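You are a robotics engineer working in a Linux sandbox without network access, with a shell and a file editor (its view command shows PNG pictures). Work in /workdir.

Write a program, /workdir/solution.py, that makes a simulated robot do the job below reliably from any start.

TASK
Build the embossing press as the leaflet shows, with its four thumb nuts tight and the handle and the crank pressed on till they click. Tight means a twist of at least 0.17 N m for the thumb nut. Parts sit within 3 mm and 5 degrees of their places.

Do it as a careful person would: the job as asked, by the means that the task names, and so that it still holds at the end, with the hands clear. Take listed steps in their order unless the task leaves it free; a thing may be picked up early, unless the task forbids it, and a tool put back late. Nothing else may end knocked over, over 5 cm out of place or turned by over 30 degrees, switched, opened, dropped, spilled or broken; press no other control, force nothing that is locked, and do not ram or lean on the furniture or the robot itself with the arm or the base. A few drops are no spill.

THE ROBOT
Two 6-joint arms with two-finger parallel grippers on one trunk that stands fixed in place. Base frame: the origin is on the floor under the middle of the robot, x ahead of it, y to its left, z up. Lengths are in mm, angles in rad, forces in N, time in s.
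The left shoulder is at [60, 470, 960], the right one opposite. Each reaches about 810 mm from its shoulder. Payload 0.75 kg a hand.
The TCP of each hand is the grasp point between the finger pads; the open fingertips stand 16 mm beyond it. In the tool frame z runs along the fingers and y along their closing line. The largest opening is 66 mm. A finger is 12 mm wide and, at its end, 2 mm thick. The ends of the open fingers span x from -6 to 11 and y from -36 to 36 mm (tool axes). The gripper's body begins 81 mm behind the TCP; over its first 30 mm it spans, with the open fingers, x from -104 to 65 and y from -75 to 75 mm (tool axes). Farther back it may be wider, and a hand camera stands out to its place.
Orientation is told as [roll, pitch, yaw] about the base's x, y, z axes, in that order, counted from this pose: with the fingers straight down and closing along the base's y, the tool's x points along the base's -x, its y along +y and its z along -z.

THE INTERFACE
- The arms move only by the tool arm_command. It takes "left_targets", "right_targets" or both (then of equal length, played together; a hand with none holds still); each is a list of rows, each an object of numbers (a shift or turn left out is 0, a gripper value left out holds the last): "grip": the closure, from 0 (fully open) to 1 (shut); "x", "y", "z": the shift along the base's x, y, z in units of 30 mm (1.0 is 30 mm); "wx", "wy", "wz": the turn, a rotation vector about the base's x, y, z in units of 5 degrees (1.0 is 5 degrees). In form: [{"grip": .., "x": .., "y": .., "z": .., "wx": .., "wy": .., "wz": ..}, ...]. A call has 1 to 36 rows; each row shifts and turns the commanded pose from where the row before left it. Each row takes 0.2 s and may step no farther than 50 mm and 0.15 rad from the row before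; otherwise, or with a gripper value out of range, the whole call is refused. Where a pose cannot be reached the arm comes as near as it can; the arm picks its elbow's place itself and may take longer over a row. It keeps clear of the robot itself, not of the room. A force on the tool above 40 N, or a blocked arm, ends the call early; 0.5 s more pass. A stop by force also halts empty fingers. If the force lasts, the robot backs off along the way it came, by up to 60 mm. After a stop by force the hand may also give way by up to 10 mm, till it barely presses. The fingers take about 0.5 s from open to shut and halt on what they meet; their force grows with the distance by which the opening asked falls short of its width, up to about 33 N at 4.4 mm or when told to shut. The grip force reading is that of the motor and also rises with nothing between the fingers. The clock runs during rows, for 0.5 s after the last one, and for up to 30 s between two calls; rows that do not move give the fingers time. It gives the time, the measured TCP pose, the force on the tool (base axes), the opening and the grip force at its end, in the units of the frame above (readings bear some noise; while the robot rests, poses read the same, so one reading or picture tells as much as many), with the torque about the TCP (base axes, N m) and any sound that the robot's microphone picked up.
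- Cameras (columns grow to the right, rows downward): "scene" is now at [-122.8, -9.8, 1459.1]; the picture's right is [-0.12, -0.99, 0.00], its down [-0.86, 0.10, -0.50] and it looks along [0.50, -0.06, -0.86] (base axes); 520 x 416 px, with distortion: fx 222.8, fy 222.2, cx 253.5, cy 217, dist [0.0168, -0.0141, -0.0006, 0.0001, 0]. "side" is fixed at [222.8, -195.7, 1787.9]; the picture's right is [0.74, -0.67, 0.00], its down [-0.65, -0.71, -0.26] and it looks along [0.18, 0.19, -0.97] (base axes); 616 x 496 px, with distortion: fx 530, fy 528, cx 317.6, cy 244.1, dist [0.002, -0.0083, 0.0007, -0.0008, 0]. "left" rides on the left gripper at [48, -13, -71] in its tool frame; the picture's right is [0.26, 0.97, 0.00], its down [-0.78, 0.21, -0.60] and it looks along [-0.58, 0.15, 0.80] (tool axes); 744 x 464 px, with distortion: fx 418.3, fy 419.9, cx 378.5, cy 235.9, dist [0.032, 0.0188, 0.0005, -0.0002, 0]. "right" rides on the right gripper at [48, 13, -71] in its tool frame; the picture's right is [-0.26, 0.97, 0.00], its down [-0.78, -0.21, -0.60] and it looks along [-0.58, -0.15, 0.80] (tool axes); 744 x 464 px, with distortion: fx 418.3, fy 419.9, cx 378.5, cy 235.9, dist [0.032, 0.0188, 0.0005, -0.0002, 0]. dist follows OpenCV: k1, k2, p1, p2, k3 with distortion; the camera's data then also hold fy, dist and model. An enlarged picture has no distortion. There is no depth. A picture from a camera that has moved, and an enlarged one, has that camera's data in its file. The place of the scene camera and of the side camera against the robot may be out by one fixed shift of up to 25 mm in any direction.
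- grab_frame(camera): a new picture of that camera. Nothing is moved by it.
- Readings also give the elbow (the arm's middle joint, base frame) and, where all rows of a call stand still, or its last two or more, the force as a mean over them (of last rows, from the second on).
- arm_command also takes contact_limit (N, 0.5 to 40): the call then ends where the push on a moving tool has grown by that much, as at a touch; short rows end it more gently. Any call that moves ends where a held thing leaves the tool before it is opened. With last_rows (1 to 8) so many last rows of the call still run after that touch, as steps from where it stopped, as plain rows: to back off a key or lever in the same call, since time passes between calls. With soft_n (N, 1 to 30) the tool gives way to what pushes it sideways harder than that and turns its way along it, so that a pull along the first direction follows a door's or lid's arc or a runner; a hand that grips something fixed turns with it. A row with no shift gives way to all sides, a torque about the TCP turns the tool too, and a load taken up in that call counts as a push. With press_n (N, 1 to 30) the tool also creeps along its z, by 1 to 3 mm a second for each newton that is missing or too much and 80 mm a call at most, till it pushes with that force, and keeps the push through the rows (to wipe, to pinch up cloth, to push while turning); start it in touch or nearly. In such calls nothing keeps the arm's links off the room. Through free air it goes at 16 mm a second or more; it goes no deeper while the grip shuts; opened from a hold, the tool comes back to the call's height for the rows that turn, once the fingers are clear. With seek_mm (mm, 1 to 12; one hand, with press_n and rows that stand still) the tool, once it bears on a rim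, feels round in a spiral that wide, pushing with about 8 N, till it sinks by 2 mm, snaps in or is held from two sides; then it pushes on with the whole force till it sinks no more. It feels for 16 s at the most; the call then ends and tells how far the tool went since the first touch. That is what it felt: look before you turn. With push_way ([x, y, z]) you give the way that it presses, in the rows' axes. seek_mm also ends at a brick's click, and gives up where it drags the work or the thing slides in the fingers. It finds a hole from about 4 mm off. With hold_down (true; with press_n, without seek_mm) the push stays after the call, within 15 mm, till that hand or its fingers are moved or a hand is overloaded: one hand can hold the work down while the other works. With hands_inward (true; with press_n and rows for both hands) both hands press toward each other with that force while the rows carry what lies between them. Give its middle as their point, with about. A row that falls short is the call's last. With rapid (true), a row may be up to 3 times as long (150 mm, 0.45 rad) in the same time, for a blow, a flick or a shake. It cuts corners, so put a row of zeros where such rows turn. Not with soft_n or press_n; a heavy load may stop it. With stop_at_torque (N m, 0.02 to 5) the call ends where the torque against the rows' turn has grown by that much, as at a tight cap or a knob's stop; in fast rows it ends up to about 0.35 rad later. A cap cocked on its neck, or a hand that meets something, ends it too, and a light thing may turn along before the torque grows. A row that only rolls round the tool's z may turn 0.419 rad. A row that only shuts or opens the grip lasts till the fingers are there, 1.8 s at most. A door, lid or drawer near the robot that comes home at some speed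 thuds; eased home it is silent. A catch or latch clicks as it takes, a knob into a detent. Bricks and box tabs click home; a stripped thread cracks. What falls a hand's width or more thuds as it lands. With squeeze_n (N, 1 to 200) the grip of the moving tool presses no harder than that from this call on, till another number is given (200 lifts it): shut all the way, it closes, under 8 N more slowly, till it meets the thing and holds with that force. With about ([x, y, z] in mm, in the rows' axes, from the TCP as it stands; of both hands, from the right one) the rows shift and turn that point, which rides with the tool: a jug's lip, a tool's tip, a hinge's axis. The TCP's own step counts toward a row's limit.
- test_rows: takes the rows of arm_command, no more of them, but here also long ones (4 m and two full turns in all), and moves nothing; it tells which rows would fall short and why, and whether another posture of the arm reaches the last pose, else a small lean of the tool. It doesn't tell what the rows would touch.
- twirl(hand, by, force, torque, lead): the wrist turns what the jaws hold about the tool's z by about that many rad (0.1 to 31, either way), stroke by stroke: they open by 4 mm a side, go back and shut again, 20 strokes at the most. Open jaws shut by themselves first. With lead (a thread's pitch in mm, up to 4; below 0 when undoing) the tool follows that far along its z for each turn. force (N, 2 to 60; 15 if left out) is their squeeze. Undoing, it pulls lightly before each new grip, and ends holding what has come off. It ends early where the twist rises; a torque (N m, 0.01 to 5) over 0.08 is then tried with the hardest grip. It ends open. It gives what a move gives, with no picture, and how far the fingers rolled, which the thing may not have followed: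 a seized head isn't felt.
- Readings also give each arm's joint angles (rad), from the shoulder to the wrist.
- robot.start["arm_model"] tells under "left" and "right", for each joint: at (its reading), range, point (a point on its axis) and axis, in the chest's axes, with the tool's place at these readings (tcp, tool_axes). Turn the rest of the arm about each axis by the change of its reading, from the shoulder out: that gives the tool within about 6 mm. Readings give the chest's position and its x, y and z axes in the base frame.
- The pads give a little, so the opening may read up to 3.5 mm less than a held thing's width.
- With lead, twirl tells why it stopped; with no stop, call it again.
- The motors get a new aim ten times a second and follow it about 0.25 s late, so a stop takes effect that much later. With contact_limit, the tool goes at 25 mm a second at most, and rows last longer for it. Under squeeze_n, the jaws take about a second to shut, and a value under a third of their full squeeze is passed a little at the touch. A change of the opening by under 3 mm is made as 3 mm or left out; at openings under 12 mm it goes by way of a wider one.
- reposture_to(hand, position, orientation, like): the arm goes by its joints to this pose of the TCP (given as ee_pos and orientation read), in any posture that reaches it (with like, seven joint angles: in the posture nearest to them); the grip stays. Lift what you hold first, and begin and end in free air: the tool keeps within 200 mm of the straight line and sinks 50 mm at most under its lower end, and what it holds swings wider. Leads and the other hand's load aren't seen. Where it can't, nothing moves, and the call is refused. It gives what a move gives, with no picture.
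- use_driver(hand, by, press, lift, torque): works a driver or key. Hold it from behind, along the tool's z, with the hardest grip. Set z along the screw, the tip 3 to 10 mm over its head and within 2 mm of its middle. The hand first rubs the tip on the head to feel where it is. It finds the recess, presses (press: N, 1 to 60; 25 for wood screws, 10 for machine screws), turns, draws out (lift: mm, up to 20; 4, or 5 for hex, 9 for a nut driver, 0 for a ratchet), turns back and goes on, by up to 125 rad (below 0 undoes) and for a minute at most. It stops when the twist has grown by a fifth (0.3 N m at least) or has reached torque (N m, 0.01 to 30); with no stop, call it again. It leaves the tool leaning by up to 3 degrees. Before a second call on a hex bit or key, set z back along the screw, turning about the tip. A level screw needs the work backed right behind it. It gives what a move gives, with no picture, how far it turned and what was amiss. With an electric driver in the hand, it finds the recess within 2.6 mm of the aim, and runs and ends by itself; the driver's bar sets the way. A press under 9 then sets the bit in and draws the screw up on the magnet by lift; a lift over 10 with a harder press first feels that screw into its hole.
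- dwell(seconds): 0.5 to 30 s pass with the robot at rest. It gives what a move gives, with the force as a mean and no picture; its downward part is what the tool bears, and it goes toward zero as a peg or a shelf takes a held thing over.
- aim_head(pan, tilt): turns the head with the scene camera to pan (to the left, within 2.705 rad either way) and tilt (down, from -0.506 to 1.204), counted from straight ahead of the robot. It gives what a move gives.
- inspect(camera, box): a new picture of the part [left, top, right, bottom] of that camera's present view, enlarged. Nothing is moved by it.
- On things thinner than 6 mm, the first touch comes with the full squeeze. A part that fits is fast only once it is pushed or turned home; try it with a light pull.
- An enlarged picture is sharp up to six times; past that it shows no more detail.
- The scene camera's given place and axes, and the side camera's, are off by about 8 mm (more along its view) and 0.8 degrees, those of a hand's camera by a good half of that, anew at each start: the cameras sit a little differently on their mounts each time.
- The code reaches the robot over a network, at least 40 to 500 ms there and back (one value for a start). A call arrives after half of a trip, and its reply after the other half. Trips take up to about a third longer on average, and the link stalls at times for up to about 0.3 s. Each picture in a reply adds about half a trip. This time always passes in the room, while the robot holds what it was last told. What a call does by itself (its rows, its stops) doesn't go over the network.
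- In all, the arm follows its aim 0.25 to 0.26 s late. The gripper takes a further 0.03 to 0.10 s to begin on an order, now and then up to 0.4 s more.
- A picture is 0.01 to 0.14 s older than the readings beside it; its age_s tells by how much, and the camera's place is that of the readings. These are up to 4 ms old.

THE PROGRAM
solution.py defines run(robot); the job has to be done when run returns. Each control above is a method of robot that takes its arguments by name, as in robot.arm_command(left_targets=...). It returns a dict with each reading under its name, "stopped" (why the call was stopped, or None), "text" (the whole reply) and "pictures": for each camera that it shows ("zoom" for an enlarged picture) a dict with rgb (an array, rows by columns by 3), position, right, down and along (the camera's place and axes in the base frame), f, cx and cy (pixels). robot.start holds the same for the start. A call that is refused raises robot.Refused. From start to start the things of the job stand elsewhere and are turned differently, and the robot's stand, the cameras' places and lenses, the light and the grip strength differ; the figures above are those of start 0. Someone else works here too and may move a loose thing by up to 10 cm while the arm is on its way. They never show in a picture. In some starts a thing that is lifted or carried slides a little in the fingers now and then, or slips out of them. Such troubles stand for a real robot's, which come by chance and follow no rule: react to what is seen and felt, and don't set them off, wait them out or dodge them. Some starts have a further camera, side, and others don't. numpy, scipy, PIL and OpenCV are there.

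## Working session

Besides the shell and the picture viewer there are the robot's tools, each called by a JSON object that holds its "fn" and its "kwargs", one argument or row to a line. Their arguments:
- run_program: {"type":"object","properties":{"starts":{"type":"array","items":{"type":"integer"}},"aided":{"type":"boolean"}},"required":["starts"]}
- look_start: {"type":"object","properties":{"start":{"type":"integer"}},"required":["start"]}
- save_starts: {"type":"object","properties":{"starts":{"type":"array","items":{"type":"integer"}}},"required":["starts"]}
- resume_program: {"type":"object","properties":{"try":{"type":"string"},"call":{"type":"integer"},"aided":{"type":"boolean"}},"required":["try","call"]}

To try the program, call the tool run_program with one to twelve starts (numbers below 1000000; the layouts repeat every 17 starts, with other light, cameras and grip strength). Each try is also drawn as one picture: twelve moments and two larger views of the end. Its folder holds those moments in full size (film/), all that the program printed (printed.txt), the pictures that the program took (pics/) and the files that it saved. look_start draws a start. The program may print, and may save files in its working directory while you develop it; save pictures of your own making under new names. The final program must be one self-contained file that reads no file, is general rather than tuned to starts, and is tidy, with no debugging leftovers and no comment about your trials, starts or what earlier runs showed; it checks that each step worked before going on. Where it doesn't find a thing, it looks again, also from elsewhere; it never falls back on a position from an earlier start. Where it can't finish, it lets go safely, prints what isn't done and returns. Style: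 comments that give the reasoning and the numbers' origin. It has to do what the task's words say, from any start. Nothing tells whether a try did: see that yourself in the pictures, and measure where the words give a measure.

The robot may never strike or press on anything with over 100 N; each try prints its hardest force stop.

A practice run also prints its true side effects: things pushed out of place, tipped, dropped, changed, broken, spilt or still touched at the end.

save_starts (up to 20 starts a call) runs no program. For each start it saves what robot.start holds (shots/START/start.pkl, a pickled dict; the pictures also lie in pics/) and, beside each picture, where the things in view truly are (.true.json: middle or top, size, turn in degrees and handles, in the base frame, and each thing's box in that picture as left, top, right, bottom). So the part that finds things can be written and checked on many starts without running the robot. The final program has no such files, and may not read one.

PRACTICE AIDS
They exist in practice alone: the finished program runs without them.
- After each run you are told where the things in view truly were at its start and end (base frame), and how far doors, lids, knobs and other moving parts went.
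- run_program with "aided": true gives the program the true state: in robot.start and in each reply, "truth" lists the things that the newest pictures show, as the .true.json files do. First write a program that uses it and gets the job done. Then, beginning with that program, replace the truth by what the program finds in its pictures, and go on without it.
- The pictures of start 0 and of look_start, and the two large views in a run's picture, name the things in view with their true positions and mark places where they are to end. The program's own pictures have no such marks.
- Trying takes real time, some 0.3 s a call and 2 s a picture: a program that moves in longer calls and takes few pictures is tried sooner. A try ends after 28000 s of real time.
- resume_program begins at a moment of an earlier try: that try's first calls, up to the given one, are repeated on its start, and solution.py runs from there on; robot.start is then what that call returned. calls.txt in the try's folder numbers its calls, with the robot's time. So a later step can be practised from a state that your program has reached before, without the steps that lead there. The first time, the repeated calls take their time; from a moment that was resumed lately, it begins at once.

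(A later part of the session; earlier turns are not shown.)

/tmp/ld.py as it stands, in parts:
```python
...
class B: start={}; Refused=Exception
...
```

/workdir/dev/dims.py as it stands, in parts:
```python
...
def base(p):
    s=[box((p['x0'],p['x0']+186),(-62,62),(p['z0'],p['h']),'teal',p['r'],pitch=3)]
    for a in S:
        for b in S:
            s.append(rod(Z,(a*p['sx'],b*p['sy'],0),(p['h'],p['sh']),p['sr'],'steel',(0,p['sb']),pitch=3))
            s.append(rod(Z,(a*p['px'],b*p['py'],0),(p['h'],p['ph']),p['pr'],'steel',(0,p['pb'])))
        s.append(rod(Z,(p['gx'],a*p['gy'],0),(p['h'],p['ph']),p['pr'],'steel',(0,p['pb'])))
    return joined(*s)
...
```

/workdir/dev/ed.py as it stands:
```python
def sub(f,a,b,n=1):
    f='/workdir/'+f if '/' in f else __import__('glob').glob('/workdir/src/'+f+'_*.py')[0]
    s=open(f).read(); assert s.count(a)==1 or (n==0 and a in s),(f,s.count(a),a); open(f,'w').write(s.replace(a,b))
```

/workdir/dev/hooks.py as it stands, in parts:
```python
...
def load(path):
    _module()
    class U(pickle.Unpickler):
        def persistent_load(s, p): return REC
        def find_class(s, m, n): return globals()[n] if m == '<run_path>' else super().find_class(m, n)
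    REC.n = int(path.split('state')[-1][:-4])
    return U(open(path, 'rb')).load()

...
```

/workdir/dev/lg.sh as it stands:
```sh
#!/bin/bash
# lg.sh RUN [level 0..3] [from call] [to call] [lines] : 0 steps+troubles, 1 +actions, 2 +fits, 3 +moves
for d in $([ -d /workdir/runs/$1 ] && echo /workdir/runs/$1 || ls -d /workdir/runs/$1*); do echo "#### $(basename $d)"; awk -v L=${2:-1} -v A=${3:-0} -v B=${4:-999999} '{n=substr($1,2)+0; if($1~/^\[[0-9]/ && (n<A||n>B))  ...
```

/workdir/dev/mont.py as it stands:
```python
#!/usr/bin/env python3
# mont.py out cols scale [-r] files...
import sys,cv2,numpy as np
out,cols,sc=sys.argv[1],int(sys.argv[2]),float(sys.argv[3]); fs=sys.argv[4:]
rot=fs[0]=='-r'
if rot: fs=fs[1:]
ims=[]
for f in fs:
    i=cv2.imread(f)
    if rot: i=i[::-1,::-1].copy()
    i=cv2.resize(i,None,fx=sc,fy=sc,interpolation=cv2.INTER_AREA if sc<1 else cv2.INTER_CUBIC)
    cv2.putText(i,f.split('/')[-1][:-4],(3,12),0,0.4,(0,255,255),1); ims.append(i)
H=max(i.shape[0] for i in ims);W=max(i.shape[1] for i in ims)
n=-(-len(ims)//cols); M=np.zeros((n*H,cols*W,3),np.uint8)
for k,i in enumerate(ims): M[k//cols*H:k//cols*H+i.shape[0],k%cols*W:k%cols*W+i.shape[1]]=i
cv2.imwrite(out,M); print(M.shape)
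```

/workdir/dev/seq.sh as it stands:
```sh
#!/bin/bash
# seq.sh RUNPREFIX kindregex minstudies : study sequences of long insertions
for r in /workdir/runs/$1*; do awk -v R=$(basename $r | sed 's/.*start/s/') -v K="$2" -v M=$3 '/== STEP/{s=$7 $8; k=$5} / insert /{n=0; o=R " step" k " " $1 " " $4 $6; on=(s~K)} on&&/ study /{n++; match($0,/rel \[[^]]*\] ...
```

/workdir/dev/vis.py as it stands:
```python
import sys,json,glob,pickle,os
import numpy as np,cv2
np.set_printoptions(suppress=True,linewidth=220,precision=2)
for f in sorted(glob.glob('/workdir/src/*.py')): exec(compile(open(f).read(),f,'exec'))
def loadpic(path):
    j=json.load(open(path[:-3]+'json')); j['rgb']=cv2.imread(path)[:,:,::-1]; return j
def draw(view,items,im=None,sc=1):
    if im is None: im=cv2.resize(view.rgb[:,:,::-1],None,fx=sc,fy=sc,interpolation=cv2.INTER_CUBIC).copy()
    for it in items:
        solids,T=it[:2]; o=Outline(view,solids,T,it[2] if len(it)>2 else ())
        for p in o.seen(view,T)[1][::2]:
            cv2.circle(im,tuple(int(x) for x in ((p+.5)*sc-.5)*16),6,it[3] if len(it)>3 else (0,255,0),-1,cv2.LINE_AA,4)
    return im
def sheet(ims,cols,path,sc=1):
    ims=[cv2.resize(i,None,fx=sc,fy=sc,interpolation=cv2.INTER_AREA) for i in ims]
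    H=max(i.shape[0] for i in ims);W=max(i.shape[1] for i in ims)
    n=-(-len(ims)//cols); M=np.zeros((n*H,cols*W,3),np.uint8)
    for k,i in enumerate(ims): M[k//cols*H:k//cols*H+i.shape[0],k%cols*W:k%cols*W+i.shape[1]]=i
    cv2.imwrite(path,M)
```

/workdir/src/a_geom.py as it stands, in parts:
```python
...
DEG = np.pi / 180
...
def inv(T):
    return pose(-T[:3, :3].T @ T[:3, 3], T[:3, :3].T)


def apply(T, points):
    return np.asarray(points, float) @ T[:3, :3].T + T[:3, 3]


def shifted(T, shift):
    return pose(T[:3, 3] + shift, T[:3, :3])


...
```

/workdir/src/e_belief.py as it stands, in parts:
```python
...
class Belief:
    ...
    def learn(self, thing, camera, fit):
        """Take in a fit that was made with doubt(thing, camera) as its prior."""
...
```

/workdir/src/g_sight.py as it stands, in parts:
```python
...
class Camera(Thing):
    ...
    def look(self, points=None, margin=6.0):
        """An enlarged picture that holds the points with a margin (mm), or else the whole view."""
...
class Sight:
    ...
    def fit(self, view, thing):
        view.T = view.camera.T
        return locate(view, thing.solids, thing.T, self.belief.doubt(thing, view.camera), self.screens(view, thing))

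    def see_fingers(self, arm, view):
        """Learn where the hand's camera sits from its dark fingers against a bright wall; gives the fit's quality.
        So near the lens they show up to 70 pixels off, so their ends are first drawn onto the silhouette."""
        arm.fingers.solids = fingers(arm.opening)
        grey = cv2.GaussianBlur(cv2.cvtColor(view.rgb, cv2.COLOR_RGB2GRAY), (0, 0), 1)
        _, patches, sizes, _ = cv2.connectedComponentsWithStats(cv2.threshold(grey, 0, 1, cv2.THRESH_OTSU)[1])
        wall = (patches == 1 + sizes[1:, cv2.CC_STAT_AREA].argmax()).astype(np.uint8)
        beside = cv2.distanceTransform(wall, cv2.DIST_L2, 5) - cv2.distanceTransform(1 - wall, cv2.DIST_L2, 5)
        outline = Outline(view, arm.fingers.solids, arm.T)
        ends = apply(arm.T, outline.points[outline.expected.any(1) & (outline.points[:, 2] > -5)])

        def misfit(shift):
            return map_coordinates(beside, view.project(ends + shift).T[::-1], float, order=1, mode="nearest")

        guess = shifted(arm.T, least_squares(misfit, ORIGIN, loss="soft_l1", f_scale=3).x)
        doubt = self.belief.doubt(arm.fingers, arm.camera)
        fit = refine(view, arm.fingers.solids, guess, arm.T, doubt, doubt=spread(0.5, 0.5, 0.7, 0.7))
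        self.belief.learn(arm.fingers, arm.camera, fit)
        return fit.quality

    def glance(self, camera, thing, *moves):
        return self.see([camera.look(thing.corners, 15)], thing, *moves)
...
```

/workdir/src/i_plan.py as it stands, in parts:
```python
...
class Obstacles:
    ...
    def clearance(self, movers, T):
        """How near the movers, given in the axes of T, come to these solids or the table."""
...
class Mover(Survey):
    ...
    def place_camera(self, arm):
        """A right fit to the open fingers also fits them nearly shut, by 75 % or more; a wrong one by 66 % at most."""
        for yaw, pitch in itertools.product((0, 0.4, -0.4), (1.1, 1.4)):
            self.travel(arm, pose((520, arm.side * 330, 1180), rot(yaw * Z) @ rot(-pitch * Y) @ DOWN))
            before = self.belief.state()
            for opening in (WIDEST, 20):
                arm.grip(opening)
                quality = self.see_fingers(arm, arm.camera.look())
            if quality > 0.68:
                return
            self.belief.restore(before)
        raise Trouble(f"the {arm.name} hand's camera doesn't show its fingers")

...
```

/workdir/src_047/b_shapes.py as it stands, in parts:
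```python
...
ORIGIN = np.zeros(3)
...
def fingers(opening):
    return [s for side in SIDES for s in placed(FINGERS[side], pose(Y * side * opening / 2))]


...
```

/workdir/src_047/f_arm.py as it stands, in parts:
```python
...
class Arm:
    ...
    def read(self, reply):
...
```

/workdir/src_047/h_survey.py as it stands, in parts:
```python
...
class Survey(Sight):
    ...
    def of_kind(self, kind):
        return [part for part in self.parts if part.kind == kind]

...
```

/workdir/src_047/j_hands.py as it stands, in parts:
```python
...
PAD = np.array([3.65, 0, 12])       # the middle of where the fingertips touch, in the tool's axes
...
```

```bash
cd /workdir; cat > /tmp/e1.py <<'EOF'
exec(open('/workdir/dev/ed.py').read())
sub('g','''        self.belief.learn(arm.fingers, arm.camera, fit)
        return fit.quality
''','''        self.belief.learn(arm.fingers, arm.camera, fit)
        view.T = arm.camera.T
        return np.abs(misfit(ORIGIN)).mean()
''')
sub('g','''against a bright wall; gives the fit's quality.''','''against a bright wall; gives the misfit (pixels).''')
sub('i','''        """A right fit to the open fingers also fits them nearly shut, by 75 % or more; a wrong one by 66 % at most."""''','''        """A right fit to the open fingers also fits them nearly shut; if it doesn't, another backdrop is tried."""''')
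sub('i','''                quality = self.see_fingers(arm, arm.camera.look())
            if quality > 0.68:''','''                misfit = self.see_fingers(arm, arm.camera.look())
            if misfit < 3:''')
EOF
python /tmp/e1.py; python dev/tfing.py | sed 's/\[[^]]*\]//g' | tr '\n' ';'; echo; for n in 24 25 27 29 34 45; do dev/seq.sh 048_start$n 'pad' 3 230; done;  for n in 27 34 35; do dev/seq.sh 048_start$n 'feed' 6 200; done
```

```text
24 0.53  0.85  | 0.55  0.99  | ;25 0.74  1.09  | 0.83  0.92  | ;26 0.58  0.87  | 0.52  0.72  | ;27 0.63  0.87  | 0.45  0.75  | ;29 0.51  0.75  | 0.46  0.55  | ;34 0.49  1.29  | 0.51  0.76  | ;35 0.54  1.06  | 0.45  0.59  | ;36 0.59  0.84  | 0.54  0.72  | ;38 0.48  1.04  | 0.76  0.71  | ;45 0.51  0.93  | 0.62  0.71  | ;47 0.56  0.73  | 0.57  0.71  | ;48 0.53  1.07  | 0.50  0.64  | ;
s24 step11 [570 left1 -1.0,-.8,.1|20 -.3,-.3,-.2|16 -12.4,2.6,.9|11 .3,-.2,-.1|15 -.6,-.6,.1|5
s24 step12 [610 left16 -.1,-.8,.1|19 -.3,-.5,-.3|14 11.5,-2.8,-1.5|11 -.5,-.3,.2|15 .7,.5,.0|4
s25 step11 [477 left1 .1,-.7,.3|18 -.0,-2.0,.2|14 -11.1,.6,1.0|11 -.7,-.8,.1|14 -.8,-.2,-.0|8 .0,-.8,-.0|9 -.7,-.9,.2|4
s25 step12 [536 left8 -.7,-1.5,-.3|18 -.7,-.9,-.0|14 .5,-.3,-.1|6
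s27 step11 [552 left0 -1.0,-.7,.4|19 -.3,-.6,-.3|15 -5.7,2.7,.1|11 -.1,-.8,-.1|14 -.6,-.2,.0|6
s27 step12 [594 left8 -1.1,-.3,-.1|19 -.9,-.5,-.1|16 9.1,-4.0,-1.0|12 -.5,-.6,.1|14 1.9,2.3,-.3|11 -.2,-.5,.4|15 8.9,-4.0,-.9|11 -1.3,-2.5,.2|13 .7,-.4,-.1|3
s29 step11 [503 left1 .1,-.3,.3|20 .5,-.6,-.0|14 -10.8,3.6,.8|11 .7,-.5,.3|14 -.6,.3,-.3|8 -.1,-1.3,.1|10 -.7,-.2,-.2|8 -.6,.4,.1|8 .1,1.2,.2|14 .8,-1.4,.1|10 -3.0,.5,-.1|11 -.8,.7,-.1|14 -.5,.4,.3 !
s29 step11 [653 left1 .1,-.5,-.0|21 .0,-1.0,-.2|15 -8.4,2.1,.6|11 -.0,-.5,.0|14 -.6,-.2,.2|4
s29 step12 [698 left15 -.6,-1.0,-.3|22 -.1,-.8,.2|16 10.6,-3.9,-.9|11 -.6,-.7,.1|13 1.0,1.0,.1|10 -.7,-.7,.1|14 11.8,-3.8,-1.0|11 .3,-.7,-.2|15 1.1,1.1,-.2|10 1.1,.6,-.1|12 -.4,-1.1,.1|13 11.0,-3.8,-1.1|12 -.
s34 step11 [534 left7 .6,-.8,-.0|17 -.2,-.9,-.0|13 -8.3,2.2,.9|11 -.4,-.6,.2|14 -.9,.7,.0|9 .4,-.9,.1|13 -13.2,.7,1.0|11 -.3,-.4,.0|14 -.7,-.5,.0|9 -.6,-.1,.1|13 .5,-.6,-.1|14 -9.8,1.8,.7|11 -.4,-.2
s34 step12 [620 left17 -.9,.1,.1|21 -.5,-.9,-.2|14 14.1,-3.8,-.9|11 -.6,-.8,.2|13 12.8,-2.0,-1.1|10 -.3,-.8,-.1|14 13.4,-2.9,-1.4|11 -.3,-.5,-.0|15 10.9,-1.0,-.8|11 10.1,-.9,-.7|16 .0,-.6,-.1|16 13.3,-2.0,-1. !
s34 step12 [778 left21 .2,.3,-.1|22 -.1,-.5,-.1|15 13.7,-2.9,-1.4|11 -.1,-.3,.2|15 1.8,1.7,-.3|11 -.1,-1.1,.2|16 12.8,-2.0,-1.2|12 -1.0,-1.0,.4|16 .7,.1,.1|5
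s45 step11 [933 right29 -.1,-.7,.1|19 .2,.4,.0|16 -10.6,5.3,-1.6|12 .0,.2,-.2|15 -.7,-.0,-.1|6
s45 step12 [1000 right8 -.1,1.3,-.3|17 .3,1.1,-.1|15 8.1,-3.5,.4|11 -.2,.1,-.1|15 .2,-2.1,-.1|11 .3,1.1,-.1|16 9.2,-5.9,.8|11 .1,.9,.0|15 .6,-.5,-.2|7
s27 step14 [702 right17 7.5,-1.3,-3.6|22 .0,.1,-.2|14 .2,.2,-.1|13 .3,-.2,-.0|17 .5,.4,-.0|13 .9,-.4,-.1|16 .4,.0,.0|13 .9,-.2,.0|16 .6,.5,-.2|13 .4,.4,-.1|15 .2,.4,.1|16 !
s27 step14 [916 right25 8.8,-.5,-3.7|21 1.2,-.2,.0|14 -3.7,.2,.0|13 .5,.2,-.1|16 -1.3,-1.2,.1|12 1.0,.4,-.2|16 -1.7,.0,.2|13 3.2,.6,.2|17 1.2,.3,.1|12 11.3,-3.7,-.2|17 6.1,1.0,-.2|1 !
s27 step15 [1136 right19 .1,.7,-.5|17 -1.6,.6,.2|18 -3.2,1.6,-.1|12 1.2,.4,.1|15 -2.2,.8,.2|12 .2,-1.0,.1|16 -.8,.3,-.3|13 .8,-.2,.1|18 -3.2,1.4,-.1|5
s34 step14 [895 right19 16.9,.8,-3.9|19 11.8,.4,-4.5|15 .6,1.7,-1.7|15 10.3,-3.4,-3.4|19 -1.0,-1.8,-1.6|22 -3.2,-3.3,.7|31 -3.2,-2.3,1.3|31 4.2,1.7,-.2|30 -1.8,3.8,1.0|30 -1.1,3.9,1.3|30 1.5,2.4, !
s34 step14 [1113 right27 .9,-1.2,.1|18 -.0,-.5,.1|14 -1.7,.5,.3|12 .3,.0,-.1|15 -.1,-1.0,.2|4
s35 step14 [650 right23 -1.1,-2.6,-.1|19 1.3,-2.0,.2|12 -1.1,-2.0,.0|11 .5,-1.4,-.1|16 -.9,-2.0,.2|11 1.0,-1.4,-.0|14 .0,-1.9,-.1|11 .3,-1.4,.1|16 -.5,-1.9,.1|10 .7,-1.2,.4|12 .4,-1.6 !
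s35 step14 [898 right25 .6,-.8,-.1|18 .1,-1.3,.3|14 -.3,-1.7,.3|10 .7,-1.4,-.1|14 -.3,-1.8,.2|10 .6,-1.5,.1|15 -.9,-1.9,-.0|11 1.0,-1.5,.1|15 -.6,-1.9,.1|11 -.1,-1.1,.1|15 .9,-1.3 !
s35 step14 [1147 right26 1.3,-1.2,.1|18 .6,-1.6,.3|14 -.7,-2.2,.6|11 1.5,-1.7,.1|14 -1.0,-1.9,.3|10 1.1,-2.0,.2|13 .0,-2.3,.4|11 .8,-1.8,.0|15 -.2,-2.2,.4|11 2.4,-1.4,.7|14 .5,-1.5,.3 !
s35 step14 [1394 right29 1.2,-2.2,.0|17 .3,-2.4,.1|14 -.4,-3.3,-.5|12 1.0,-2.6,.4|15 .5,-3.4,-.1|12 1.0,-2.5,-.1|16 .2,-3.3,-.1|12 1.1,-3.2,-.0|16 .2,-3.8,.2|12 2.5,-2.8,.6|13 2.5,-3.2, !
```

```bash
cd /workdir; dev/lg.sh 048_start27 3 698 735 400 | grep -v "fit . \(base\|frame\)" | sed 's/ [0-9]*s\]/]/; s/ tw.*//' | cut -c1-120 | head -44;  python dev/mont.py v/a.png 2 0.9 $(ls runs/048_start27/o/07[12]*feed* | head -4)
```

```text
#### 048_start27
[698] mv r 8 free [-1.2 -0.4 -1.9 -0.5 0.1 -0.1] F[1 0 2] w59.2
[699] mv r 1 free [0.9 0.1 0.1 0.2 -0.1 0] F[1 1 -1] w59.2
[700] shut want 44.7 F[0 0 0] w43.6 miss [1 -0 0.1 0.3 -0.2 0.1]
[701] mv r 7 [-0.1 0.9 1.6 0.3 -0.1 0.2] F[0 -0 -4] w43.6
[702] fit r feed plate q 0.95 n 111 d [0.1 -0.3 0.2 0.4 0.1 0.4]
[702] insert right lean 17
[703] mv l 16 free [-1.8 0.6 2.1 -0.1 -0.4 0.4] F[3 -1 1] w65.6
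[704] mv r 21 free [-1.5 0.4 2.9 0.3 -0.2 0.1] F[1 2 2] w43.6
[705] mv l 22 free [0.3 0.3 -2.7 0.2 0.3 -0.1] F[0 0 2] w65.6
[707] fit l feed plate q 0.82 n 114 d [-0.7 -0.1 1.2 -0.3 0.1 0.1]
[707] fit r feed plate q 0.91 n 111 d [0.1 -0.1 -0.1 0.3 -0.1 -0.2]
[707] study True rel [-5.9 -2.2 112] h 112.0 tilt 4.2 yaw 0.0 F[0 2 2] w43.6
[708] mv r 3 free [-0.5 0.2 -3.3 -0.2 0.3 0.2] F[3 9 -0] w43.6
[709] mv r 1 free [-0.5 -0.3 -1.8 -0.3 0.3 0.1] F[1 4 -2] w43.6
[710] mv r 17 free [1.7 1.3 4 0.1 -0.5 0] F[-0 1 2] w43.6
[711] mv r 1 free [-0.2 1.3 1.6 0.1 0.1 0.1] F[0 3 1] w43.6
[713] fit l feed plate q 0.51 n 140 d [0 0.2 -1.5 -0.4 -0 0]
[713] fit r feed plate q 0.46 n 104 d [-0.2 0.1 -0 -0.2 -0.2 0]
[713] fit r feed plate q 0.46 n 104 d [-0.2 0.1 -0 -0.2 -0.2 0]
[713] fit l feed plate q 0.51 n 140 d [0 0.2 -1.5 -0.4 -0 0]
[713] fit l feed plate q 0.60 n 141 d [0.1 -0 -3.1 -4.2 4.1 0.8]
[713] fit r feed plate q 0.94 n 107 d [-3.4 -7.1 1.7 -11.6 4.7 -3.6]
[713] fit r feed plate q 0.94 n 107 d [-3.4 -7.1 1.7 -11.6 4.7 -3.6]
[713] fit l feed plate q 0.90 n 142 d [-1.5 -1.1 -0.3 -0.1 0.7 -0.2]
[713] study True rel [7.5 -1.3 21.8] h 21.8 tilt 13.5 yaw -3.6 F[0 3 1] w43.6 SLID [9 0.2 -2.5 -0.4 13.4 -0.3]
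[714] mv r 10 free [-0.3 0.5 -1.1 -0.2 0.2 0] F[3 8 -2] w43.6
[715] mv r 1 free [-0.6 0.5 -0.8 0 0.1 0.1] F[3 9 -2] w43.6
[716] mv r 1 free [-0.6 0.5 -0.8 0 0.1 0.1] F[2 7 -3] w43.6
[717] mv r 1 free [-0.3 0.5 -0.6 0 -0 -0.1] F[2 7 -3] w43.6
[719] fit l feed plate q 0.91 n 133 d [-0.6 0 -0.5 0.2 -0.2 -0.3]
[719] fit r feed plate q 0.90 n 107 d [0.4 -0.2 0.1 0.1 0.2 0.2]
[719] study True rel [0 0.1 13.6] h 13.6 tilt 4.1 yaw -0.2 F[2 7 -3] w43.6 SLID [9.1 0.4 -2.7 -0.5 13 -0.1]
[720] mv r 4 [0.3 0.5 8.5 0.5 -0.5 0.1] F[-2 -4 10] w43.6
[722] fit l feed plate q 0.89 n 139 d [-0.5 -0 -0.3 -0.5 0.1 -0.3]
[722] fit r feed plate q 0.90 n 107 d [0.3 -0.3 0 0 0.2 0.2]
[722] study True rel [0.2 0.2 13.1] h 13.1 tilt 4.3 yaw -0.1 F[-2 -4 10] w43.6 SLID [9.3 0.4 -2.8 -0.6 13.5 -0]
[723] mv r 2 [0.6 1.5 2.2 0.5 -0.2 -0] F[2 6 -4] w43.6
[724] mv r 1 free [-0.4 0.6 1.1 0.2 -0.2 0.2] F[2 5 1] w43.6
[725] mv r 1 free [-0.3 0.6 1.5 0.2 0.1 0.1] F[-0 0 0] w43.6
[726] mv r 1 free [-0.1 0.5 0.9 0.2 -0.1 0] F[1 4 2] w43.6
[727] mv r 1 free [-0.1 0.5 0.9 0.3 -0.1 0.1] F[-0 -2 1] w43.6
[728] mv r 1 free [-0.1 0.5 0.9 0.3 -0.1 0.1] F[-1 -1 -1] w43.6
[729] mv r 1 free [-0 0.5 0.8 0.1 0 0.1] F[0 -1 -1] w43.6
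(832, 1340, 3)
```

View /workdir/v/a.png

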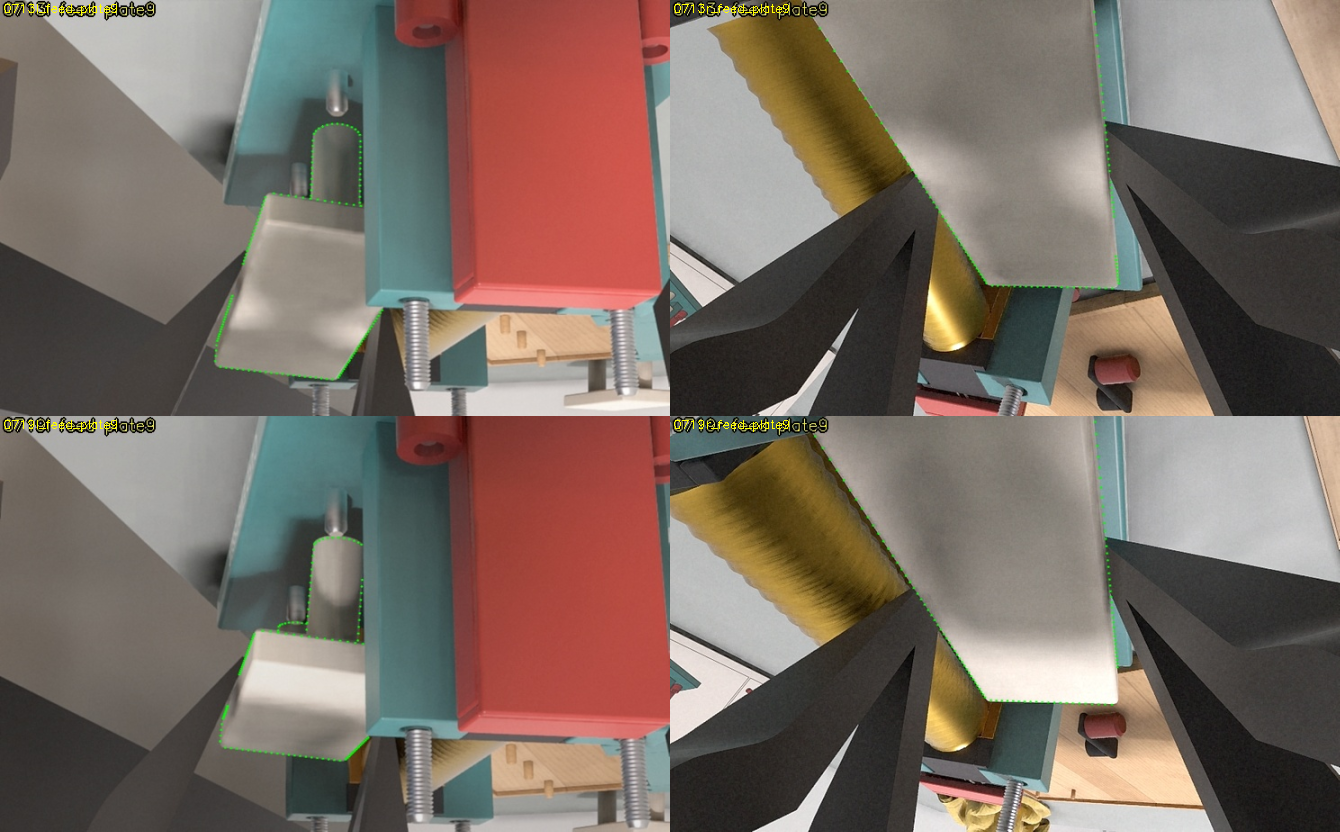

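```bash
cd /workdir; f(){ dev/lg.sh $1 3 $2 $3 400 | grep -v "fit " | sed 's/ [0-9]*s\]/]/; s/ tw.*//' | cut -c1-120; }; f 048_start27 920 930; f 048_start34 899 908; for r in runs/046_* runs/048_*; do awk -v R=${r:5} '/== STEP/{k=$5} / insert /{n=0; a=$4 $6} / study /&&(k==14||k==15){n++; if(n==2&&/SLID/){match($0,/SLID.*/); print R,k,a,substr($0,RSTART)}}' $r/log.txt; done | sed 's/  */ /g'; python dev/mont.py v/a.png 2 0.9 $(ls runs/048_start34/o/09[0-4]*feed* | sed -n '1,4p')
```

```text
#### 048_start27
[921] study True rel [3.9 0.7 106.2] h 106.2 tilt 3.8 yaw -0.2 F[0 0 -2] w43.6 SLID [10.3 0.1 -2.8 -0.4 17 -0.1]
[922] mv r 2 free [-0.2 -0.4 -0.1 -0.1 0.3 0] F[0 1 1] w43.6
[923] mv r 17 free [0.7 0.6 1.4 -0 -0.2 0.2] F[1 1 1] w43.6
[925] study True rel [8.8 -0.5 20.7] h 20.7 tilt 12.9 yaw -3.7 F[1 1 1] w43.6 SLID [17.8 1.1 -7.6 -1.8 30 0.2]
[926] mv r 10 free [-2 0.2 -1.9 0.1 0.2 0.1] F[2 7 -4] w43.6
[927] mv r 1 free [-1.2 -0 -0.5 -0 0.1 0.1] F[-0 -0 -3] w43.6
[928] mv r 1 free [0.7 -0.6 0.2 -0.2 -0.1 -0.2] F[-1 -2 -1] w43.6
[929] mv r 1 free [0.3 -0.4 -0.3 -0 -0.2 -0.1] F[1 3 -1] w43.6
[930] mv r 1 free [-0.2 -0.4 -0.4 -0.1 -0.1 0] F[0 0 -1] w43.6
#### 048_start34
[899] mv l 22 free [-0.1 1 -3 0 0.4 -0.1] F[-5 2 1] w65.6
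[901] study True rel [-4.8 -4.1 110.7] h 110.7 tilt 3.8 yaw -0.0 F[4 7 0] w43.7
[902] mv r 3 free [0.6 -1.3 -5.5 -0.5 0.5 -0.1] F[5 10 -1] w43.7
[903] mv r 2 free [0.4 -1.4 -4.6 -0.3 0.1 -0.1] F[2 4 -2] w43.7
[904] mv r 1 free [0.2 -0.4 -0.8 -0.1 0.1 -0.3] F[-0 1 -5] w43.7
[905] mv r 17 free [-0.4 0.9 4.6 0.3 -0.4 0.1] F[0 1 1] w43.9
[906] mv r 1 free [-1.5 1.1 0.6 0.2 0.2 0.3] F[-3 -7 -1] w43.9
[907] mv r 1 free [-0.4 0.9 1 0.3 -0 0.1] F[-3 -6 1] w43.9
046_start22 15 right22 SLID [-1.9 -1. 1.2 1. 2.7 1.2]
046_start33 15 right19 SLID [ 0.5 -2. 0.4 3.3 -0.7 -0.2]
048_start25 15 right27 SLID [-0.3 2.4 0.4 -3.8 -0.4 -1.2]
048_start27 14 right17 SLID [ 9. 0.2 -2.5 -0.4 13.4 -0.3]
048_start27 14 right25 SLID [17.8 1.1 -7.6 -1.8 30. 0.2]
048_start27 14 right20 SLID [ 2.6 0.9 -1.5 -1. -2.3 -0.8]
048_start34 14 right19 SLID [ 7.3 -0.7 -1.9 1.1 13.4 -0.6]
048_start34 15 right24 SLID [ 3.6 2.5 -2.7 -2.7 -3.4 -2.3]
048_start35 14 right26 SLID [-1.4 -1.4 -1.7 1.4 -3.4 -0.1]
048_start35 14 right29 SLID [-3.4 -1.7 -2.9 1.8 -6.9 -0.1]
(832, 1340, 3)
```

View /workdir/v/a.png

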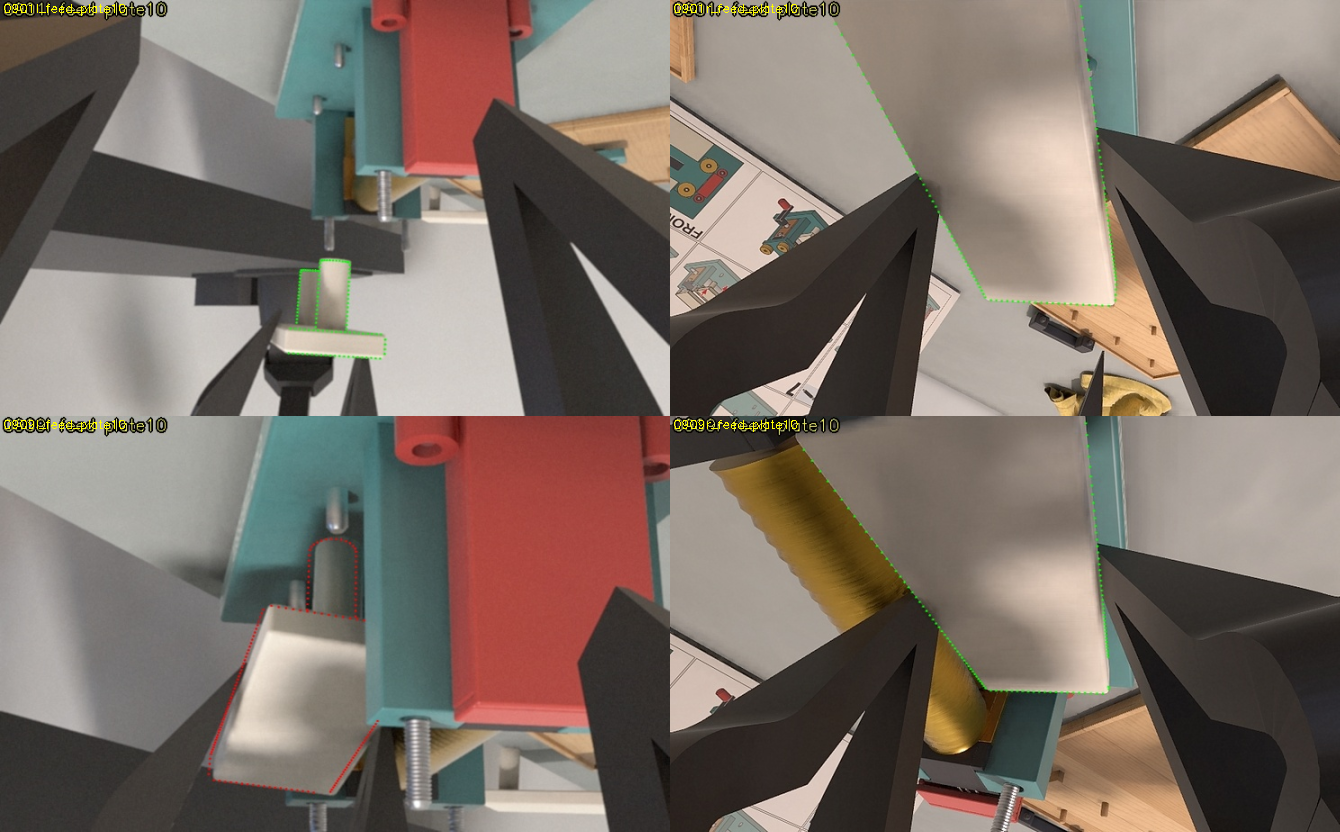

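```bash
cd /workdir; cat /tmp/ld.py | head -12; cat > /tmp/t.py <<'EOF'
exec(open('/tmp/ld.py').read())
np.set_printoptions(precision=1,suppress=True)
for r,n in (('048_start27',912),('048_start27',1076),('048_start35',894)):
    J=load('/workdir/runs/%s/state%d.pkl'%(r,n)); arm=J.arms[1]; p=arm.held; B=inv(J.base.T)
    br=J.of_kind('brass roller')[0]
    P=B@p.T; print(r,n,'plate',P[:3,3],'up',P[:3,2]/DEG,'pad in plate',apply(inv(p.local),PAD),'toolz',(B@arm.T)[:3,2]/DEG,'toolx',(B@arm.T)[:3,0],'brass',(B@br.T)[:3,3])
    ob=Obstacles(br.body)
    print('  ',[(h,round(ob.clearance(fingers(arm.opening),shifted(arm.T,Z*(h+16-P[2,3]))),1)) for h in (20,16,13,10,6,2)])
EOF
python /tmp/t.py | sed 's/np.float64//g'; dev/seq.sh 046 feed 3 150;  dev/seq.sh 048_start2[4569] feed 3 150; python dev/mont.py v/a.png 2 0.9 $(ls runs/048_start27/o/072[23]*feed* | sed -n '1,2p')
```

```text
import os,sys,glob
os.chdir('/tmp')
exec(open('/workdir/dev/vis.py').read()); exec(open('/workdir/dev/hooks.py').read())
class B: start={}; Refused=Exception
Rec(B)
048_start27 912 plate [ -3.  -39.8  29.7] up [ 0.3 -4.4 57.1] pad in plate [ 2.3 -0.7 33.1] toolz [-16.9  17.7 -51.8] toolx [ 1.   0.1 -0.3] brass [-0.7 -0.7 71.6]
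   [(20, (2.3)), (16, (1.9)), (13, (1.5)), (10, (1.3)), (6, (0.9)), (2, (0.5))]
048_start27 1076 plate [ -3.3 -39.1  27.6] up [ 0.2 -4.3 57.1] pad in plate [ 4.  -0.7 32.5] toolz [-38.1  14.2 -40.4] toolx [ 0.7  0.2 -0.6] brass [-0.7 -0.7 71.6]
   [(20, (-1.4)), (16, (-2.2)), (13, (-2.7)), (10, (-3.6)), (6, (-4.2)), (2, (-4.8))]
048_start35 894 plate [ -0.8 -40.9  25.2] up [ 0.7 -4.2 57.1] pad in plate [ 0.7  1.6 28.9] toolz [-16.8  17.9 -51.8] toolx [-1.  -0.1  0.3] brass [-1.   0.3 71.6]
   [(20, (5.3)), (16, (5.2)), (13, (5.1)), (10, (4.9)), (6, (4.7)), (2, (4.4))]
s18 step14 [968 right21 -.1,-1.6,.1|18 -.5,.4,.1|14 -.2,-.9,.0|4
s18 step15 [1007 right17 .2,.5,-.1|17 .1,.5,.0|13 -2.2,-.3,.1|-0
s20 step14 [558 right17 .5,-1.3,-.3|19 .3,.3,-.1|12 -.2,-.4,.2|4
s20 step15 [593 right19 -.3,.4,-.1|17 -.7,.0,-.5|13 .3,-.3,-.1|4
s21 step14 [836 right17 3.4,1.2,-.0|19 1.0,.5,-.2|13 -.2,-.3,-.1|4
s21 step15 [872 right17 -1.0,.6,-.3|20 1.6,.0,-.1|13 .3,.1,.0|1
s22 step14 [632 right18 1.4,-.0,-.0|18 .0,-.4,-.0|14 .3,-.2,-.2|2
s22 step15 [670 right22 -.6,-.6,-.6|20 -.3,-.5,.2|14 -.5,.3,-.1|4
s23 step14 [734 right19 .2,.7,-.0|19 -.4,.3,-.1|14 .3,-.3,-.3|1
s23 step15 [768 right17 1.3,1.0,.3|20 .2,-.1,.1|14 -2.5,.1,.2|12 -1.0,-.1,.1|15 -2.1,-1.1,-.1|12 -.3,.3,-.0|18 .9,.2,.2|2
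s28 step14 [758 right19 -.8,-.4,.0|19 -.4,-.4,-.3|13 .3,-.6,-.1|2
s32 step14 [701 right17 .8,-1.0,.3|18 -.5,-.6,-.2|14 -2.2,.6,.1|12 -.5,.6,-.0|15 -2.6,-.6,-.3|12 -.8,.1,.4|17 -.3,-.7,-.2|4
s32 step15 [773 right20 .9,.5,-.5|20 -.0,.9,-.1|14 .5,-.5,.2|2
s33 step14 [678 right20 .6,.2,-.4|19 .2,-.0,.0|13 .3,-1.2,.3|0
s33 step15 [712 right19 1.7,1.6,.3|18 -.7,.2,-.1|13 -2.0,.6,-.5|12 -.5,.4,.1|15 -.4,.5,-.1|4
s24 step14 [694 right19 2.4,1.0,-.1|18 .9,-.5,-.1|13 -.8,-.3,-.1|5 -.6,-.4,.2|2
s24 step15 [738 right23 1.1,-.2,.0|19 .6,-.1,.0|13 1.1,.8,.1|0
s25 step14 [608 right18 .3,-.3,.2|20 .7,.9,-.4|15 -.3,-.9,.1|3
s25 step15 [693 right27 .1,.7,-.6|19 .5,.0,-.1|13 -.8,.1,.0|10 .7,.3,-.1|14 .3,.1,-.0|2
s26 step14 [663 right17 .7,-1.0,-.1|16 .3,-.1,-.1|13 -.2,-.8,-.0|2
s26 step15 [698 right20 1.5,1.4,.1|19 .6,.1,-.2|14 -.7,.2,.4|7 -.3,-.1,-.1|8 .8,.1,.1|10 -.3,-.2,.2|3
s29 step14 [826 right18 1.0,-.6,-.1|19 1.3,.4,-.1|13 .3,-.6,.0|2
s29 step15 [858 right18 2.0,1.0,.4|20 1.2,.2,-.3|11 .5,.4,-.3|4
(416, 1340, 3)
```

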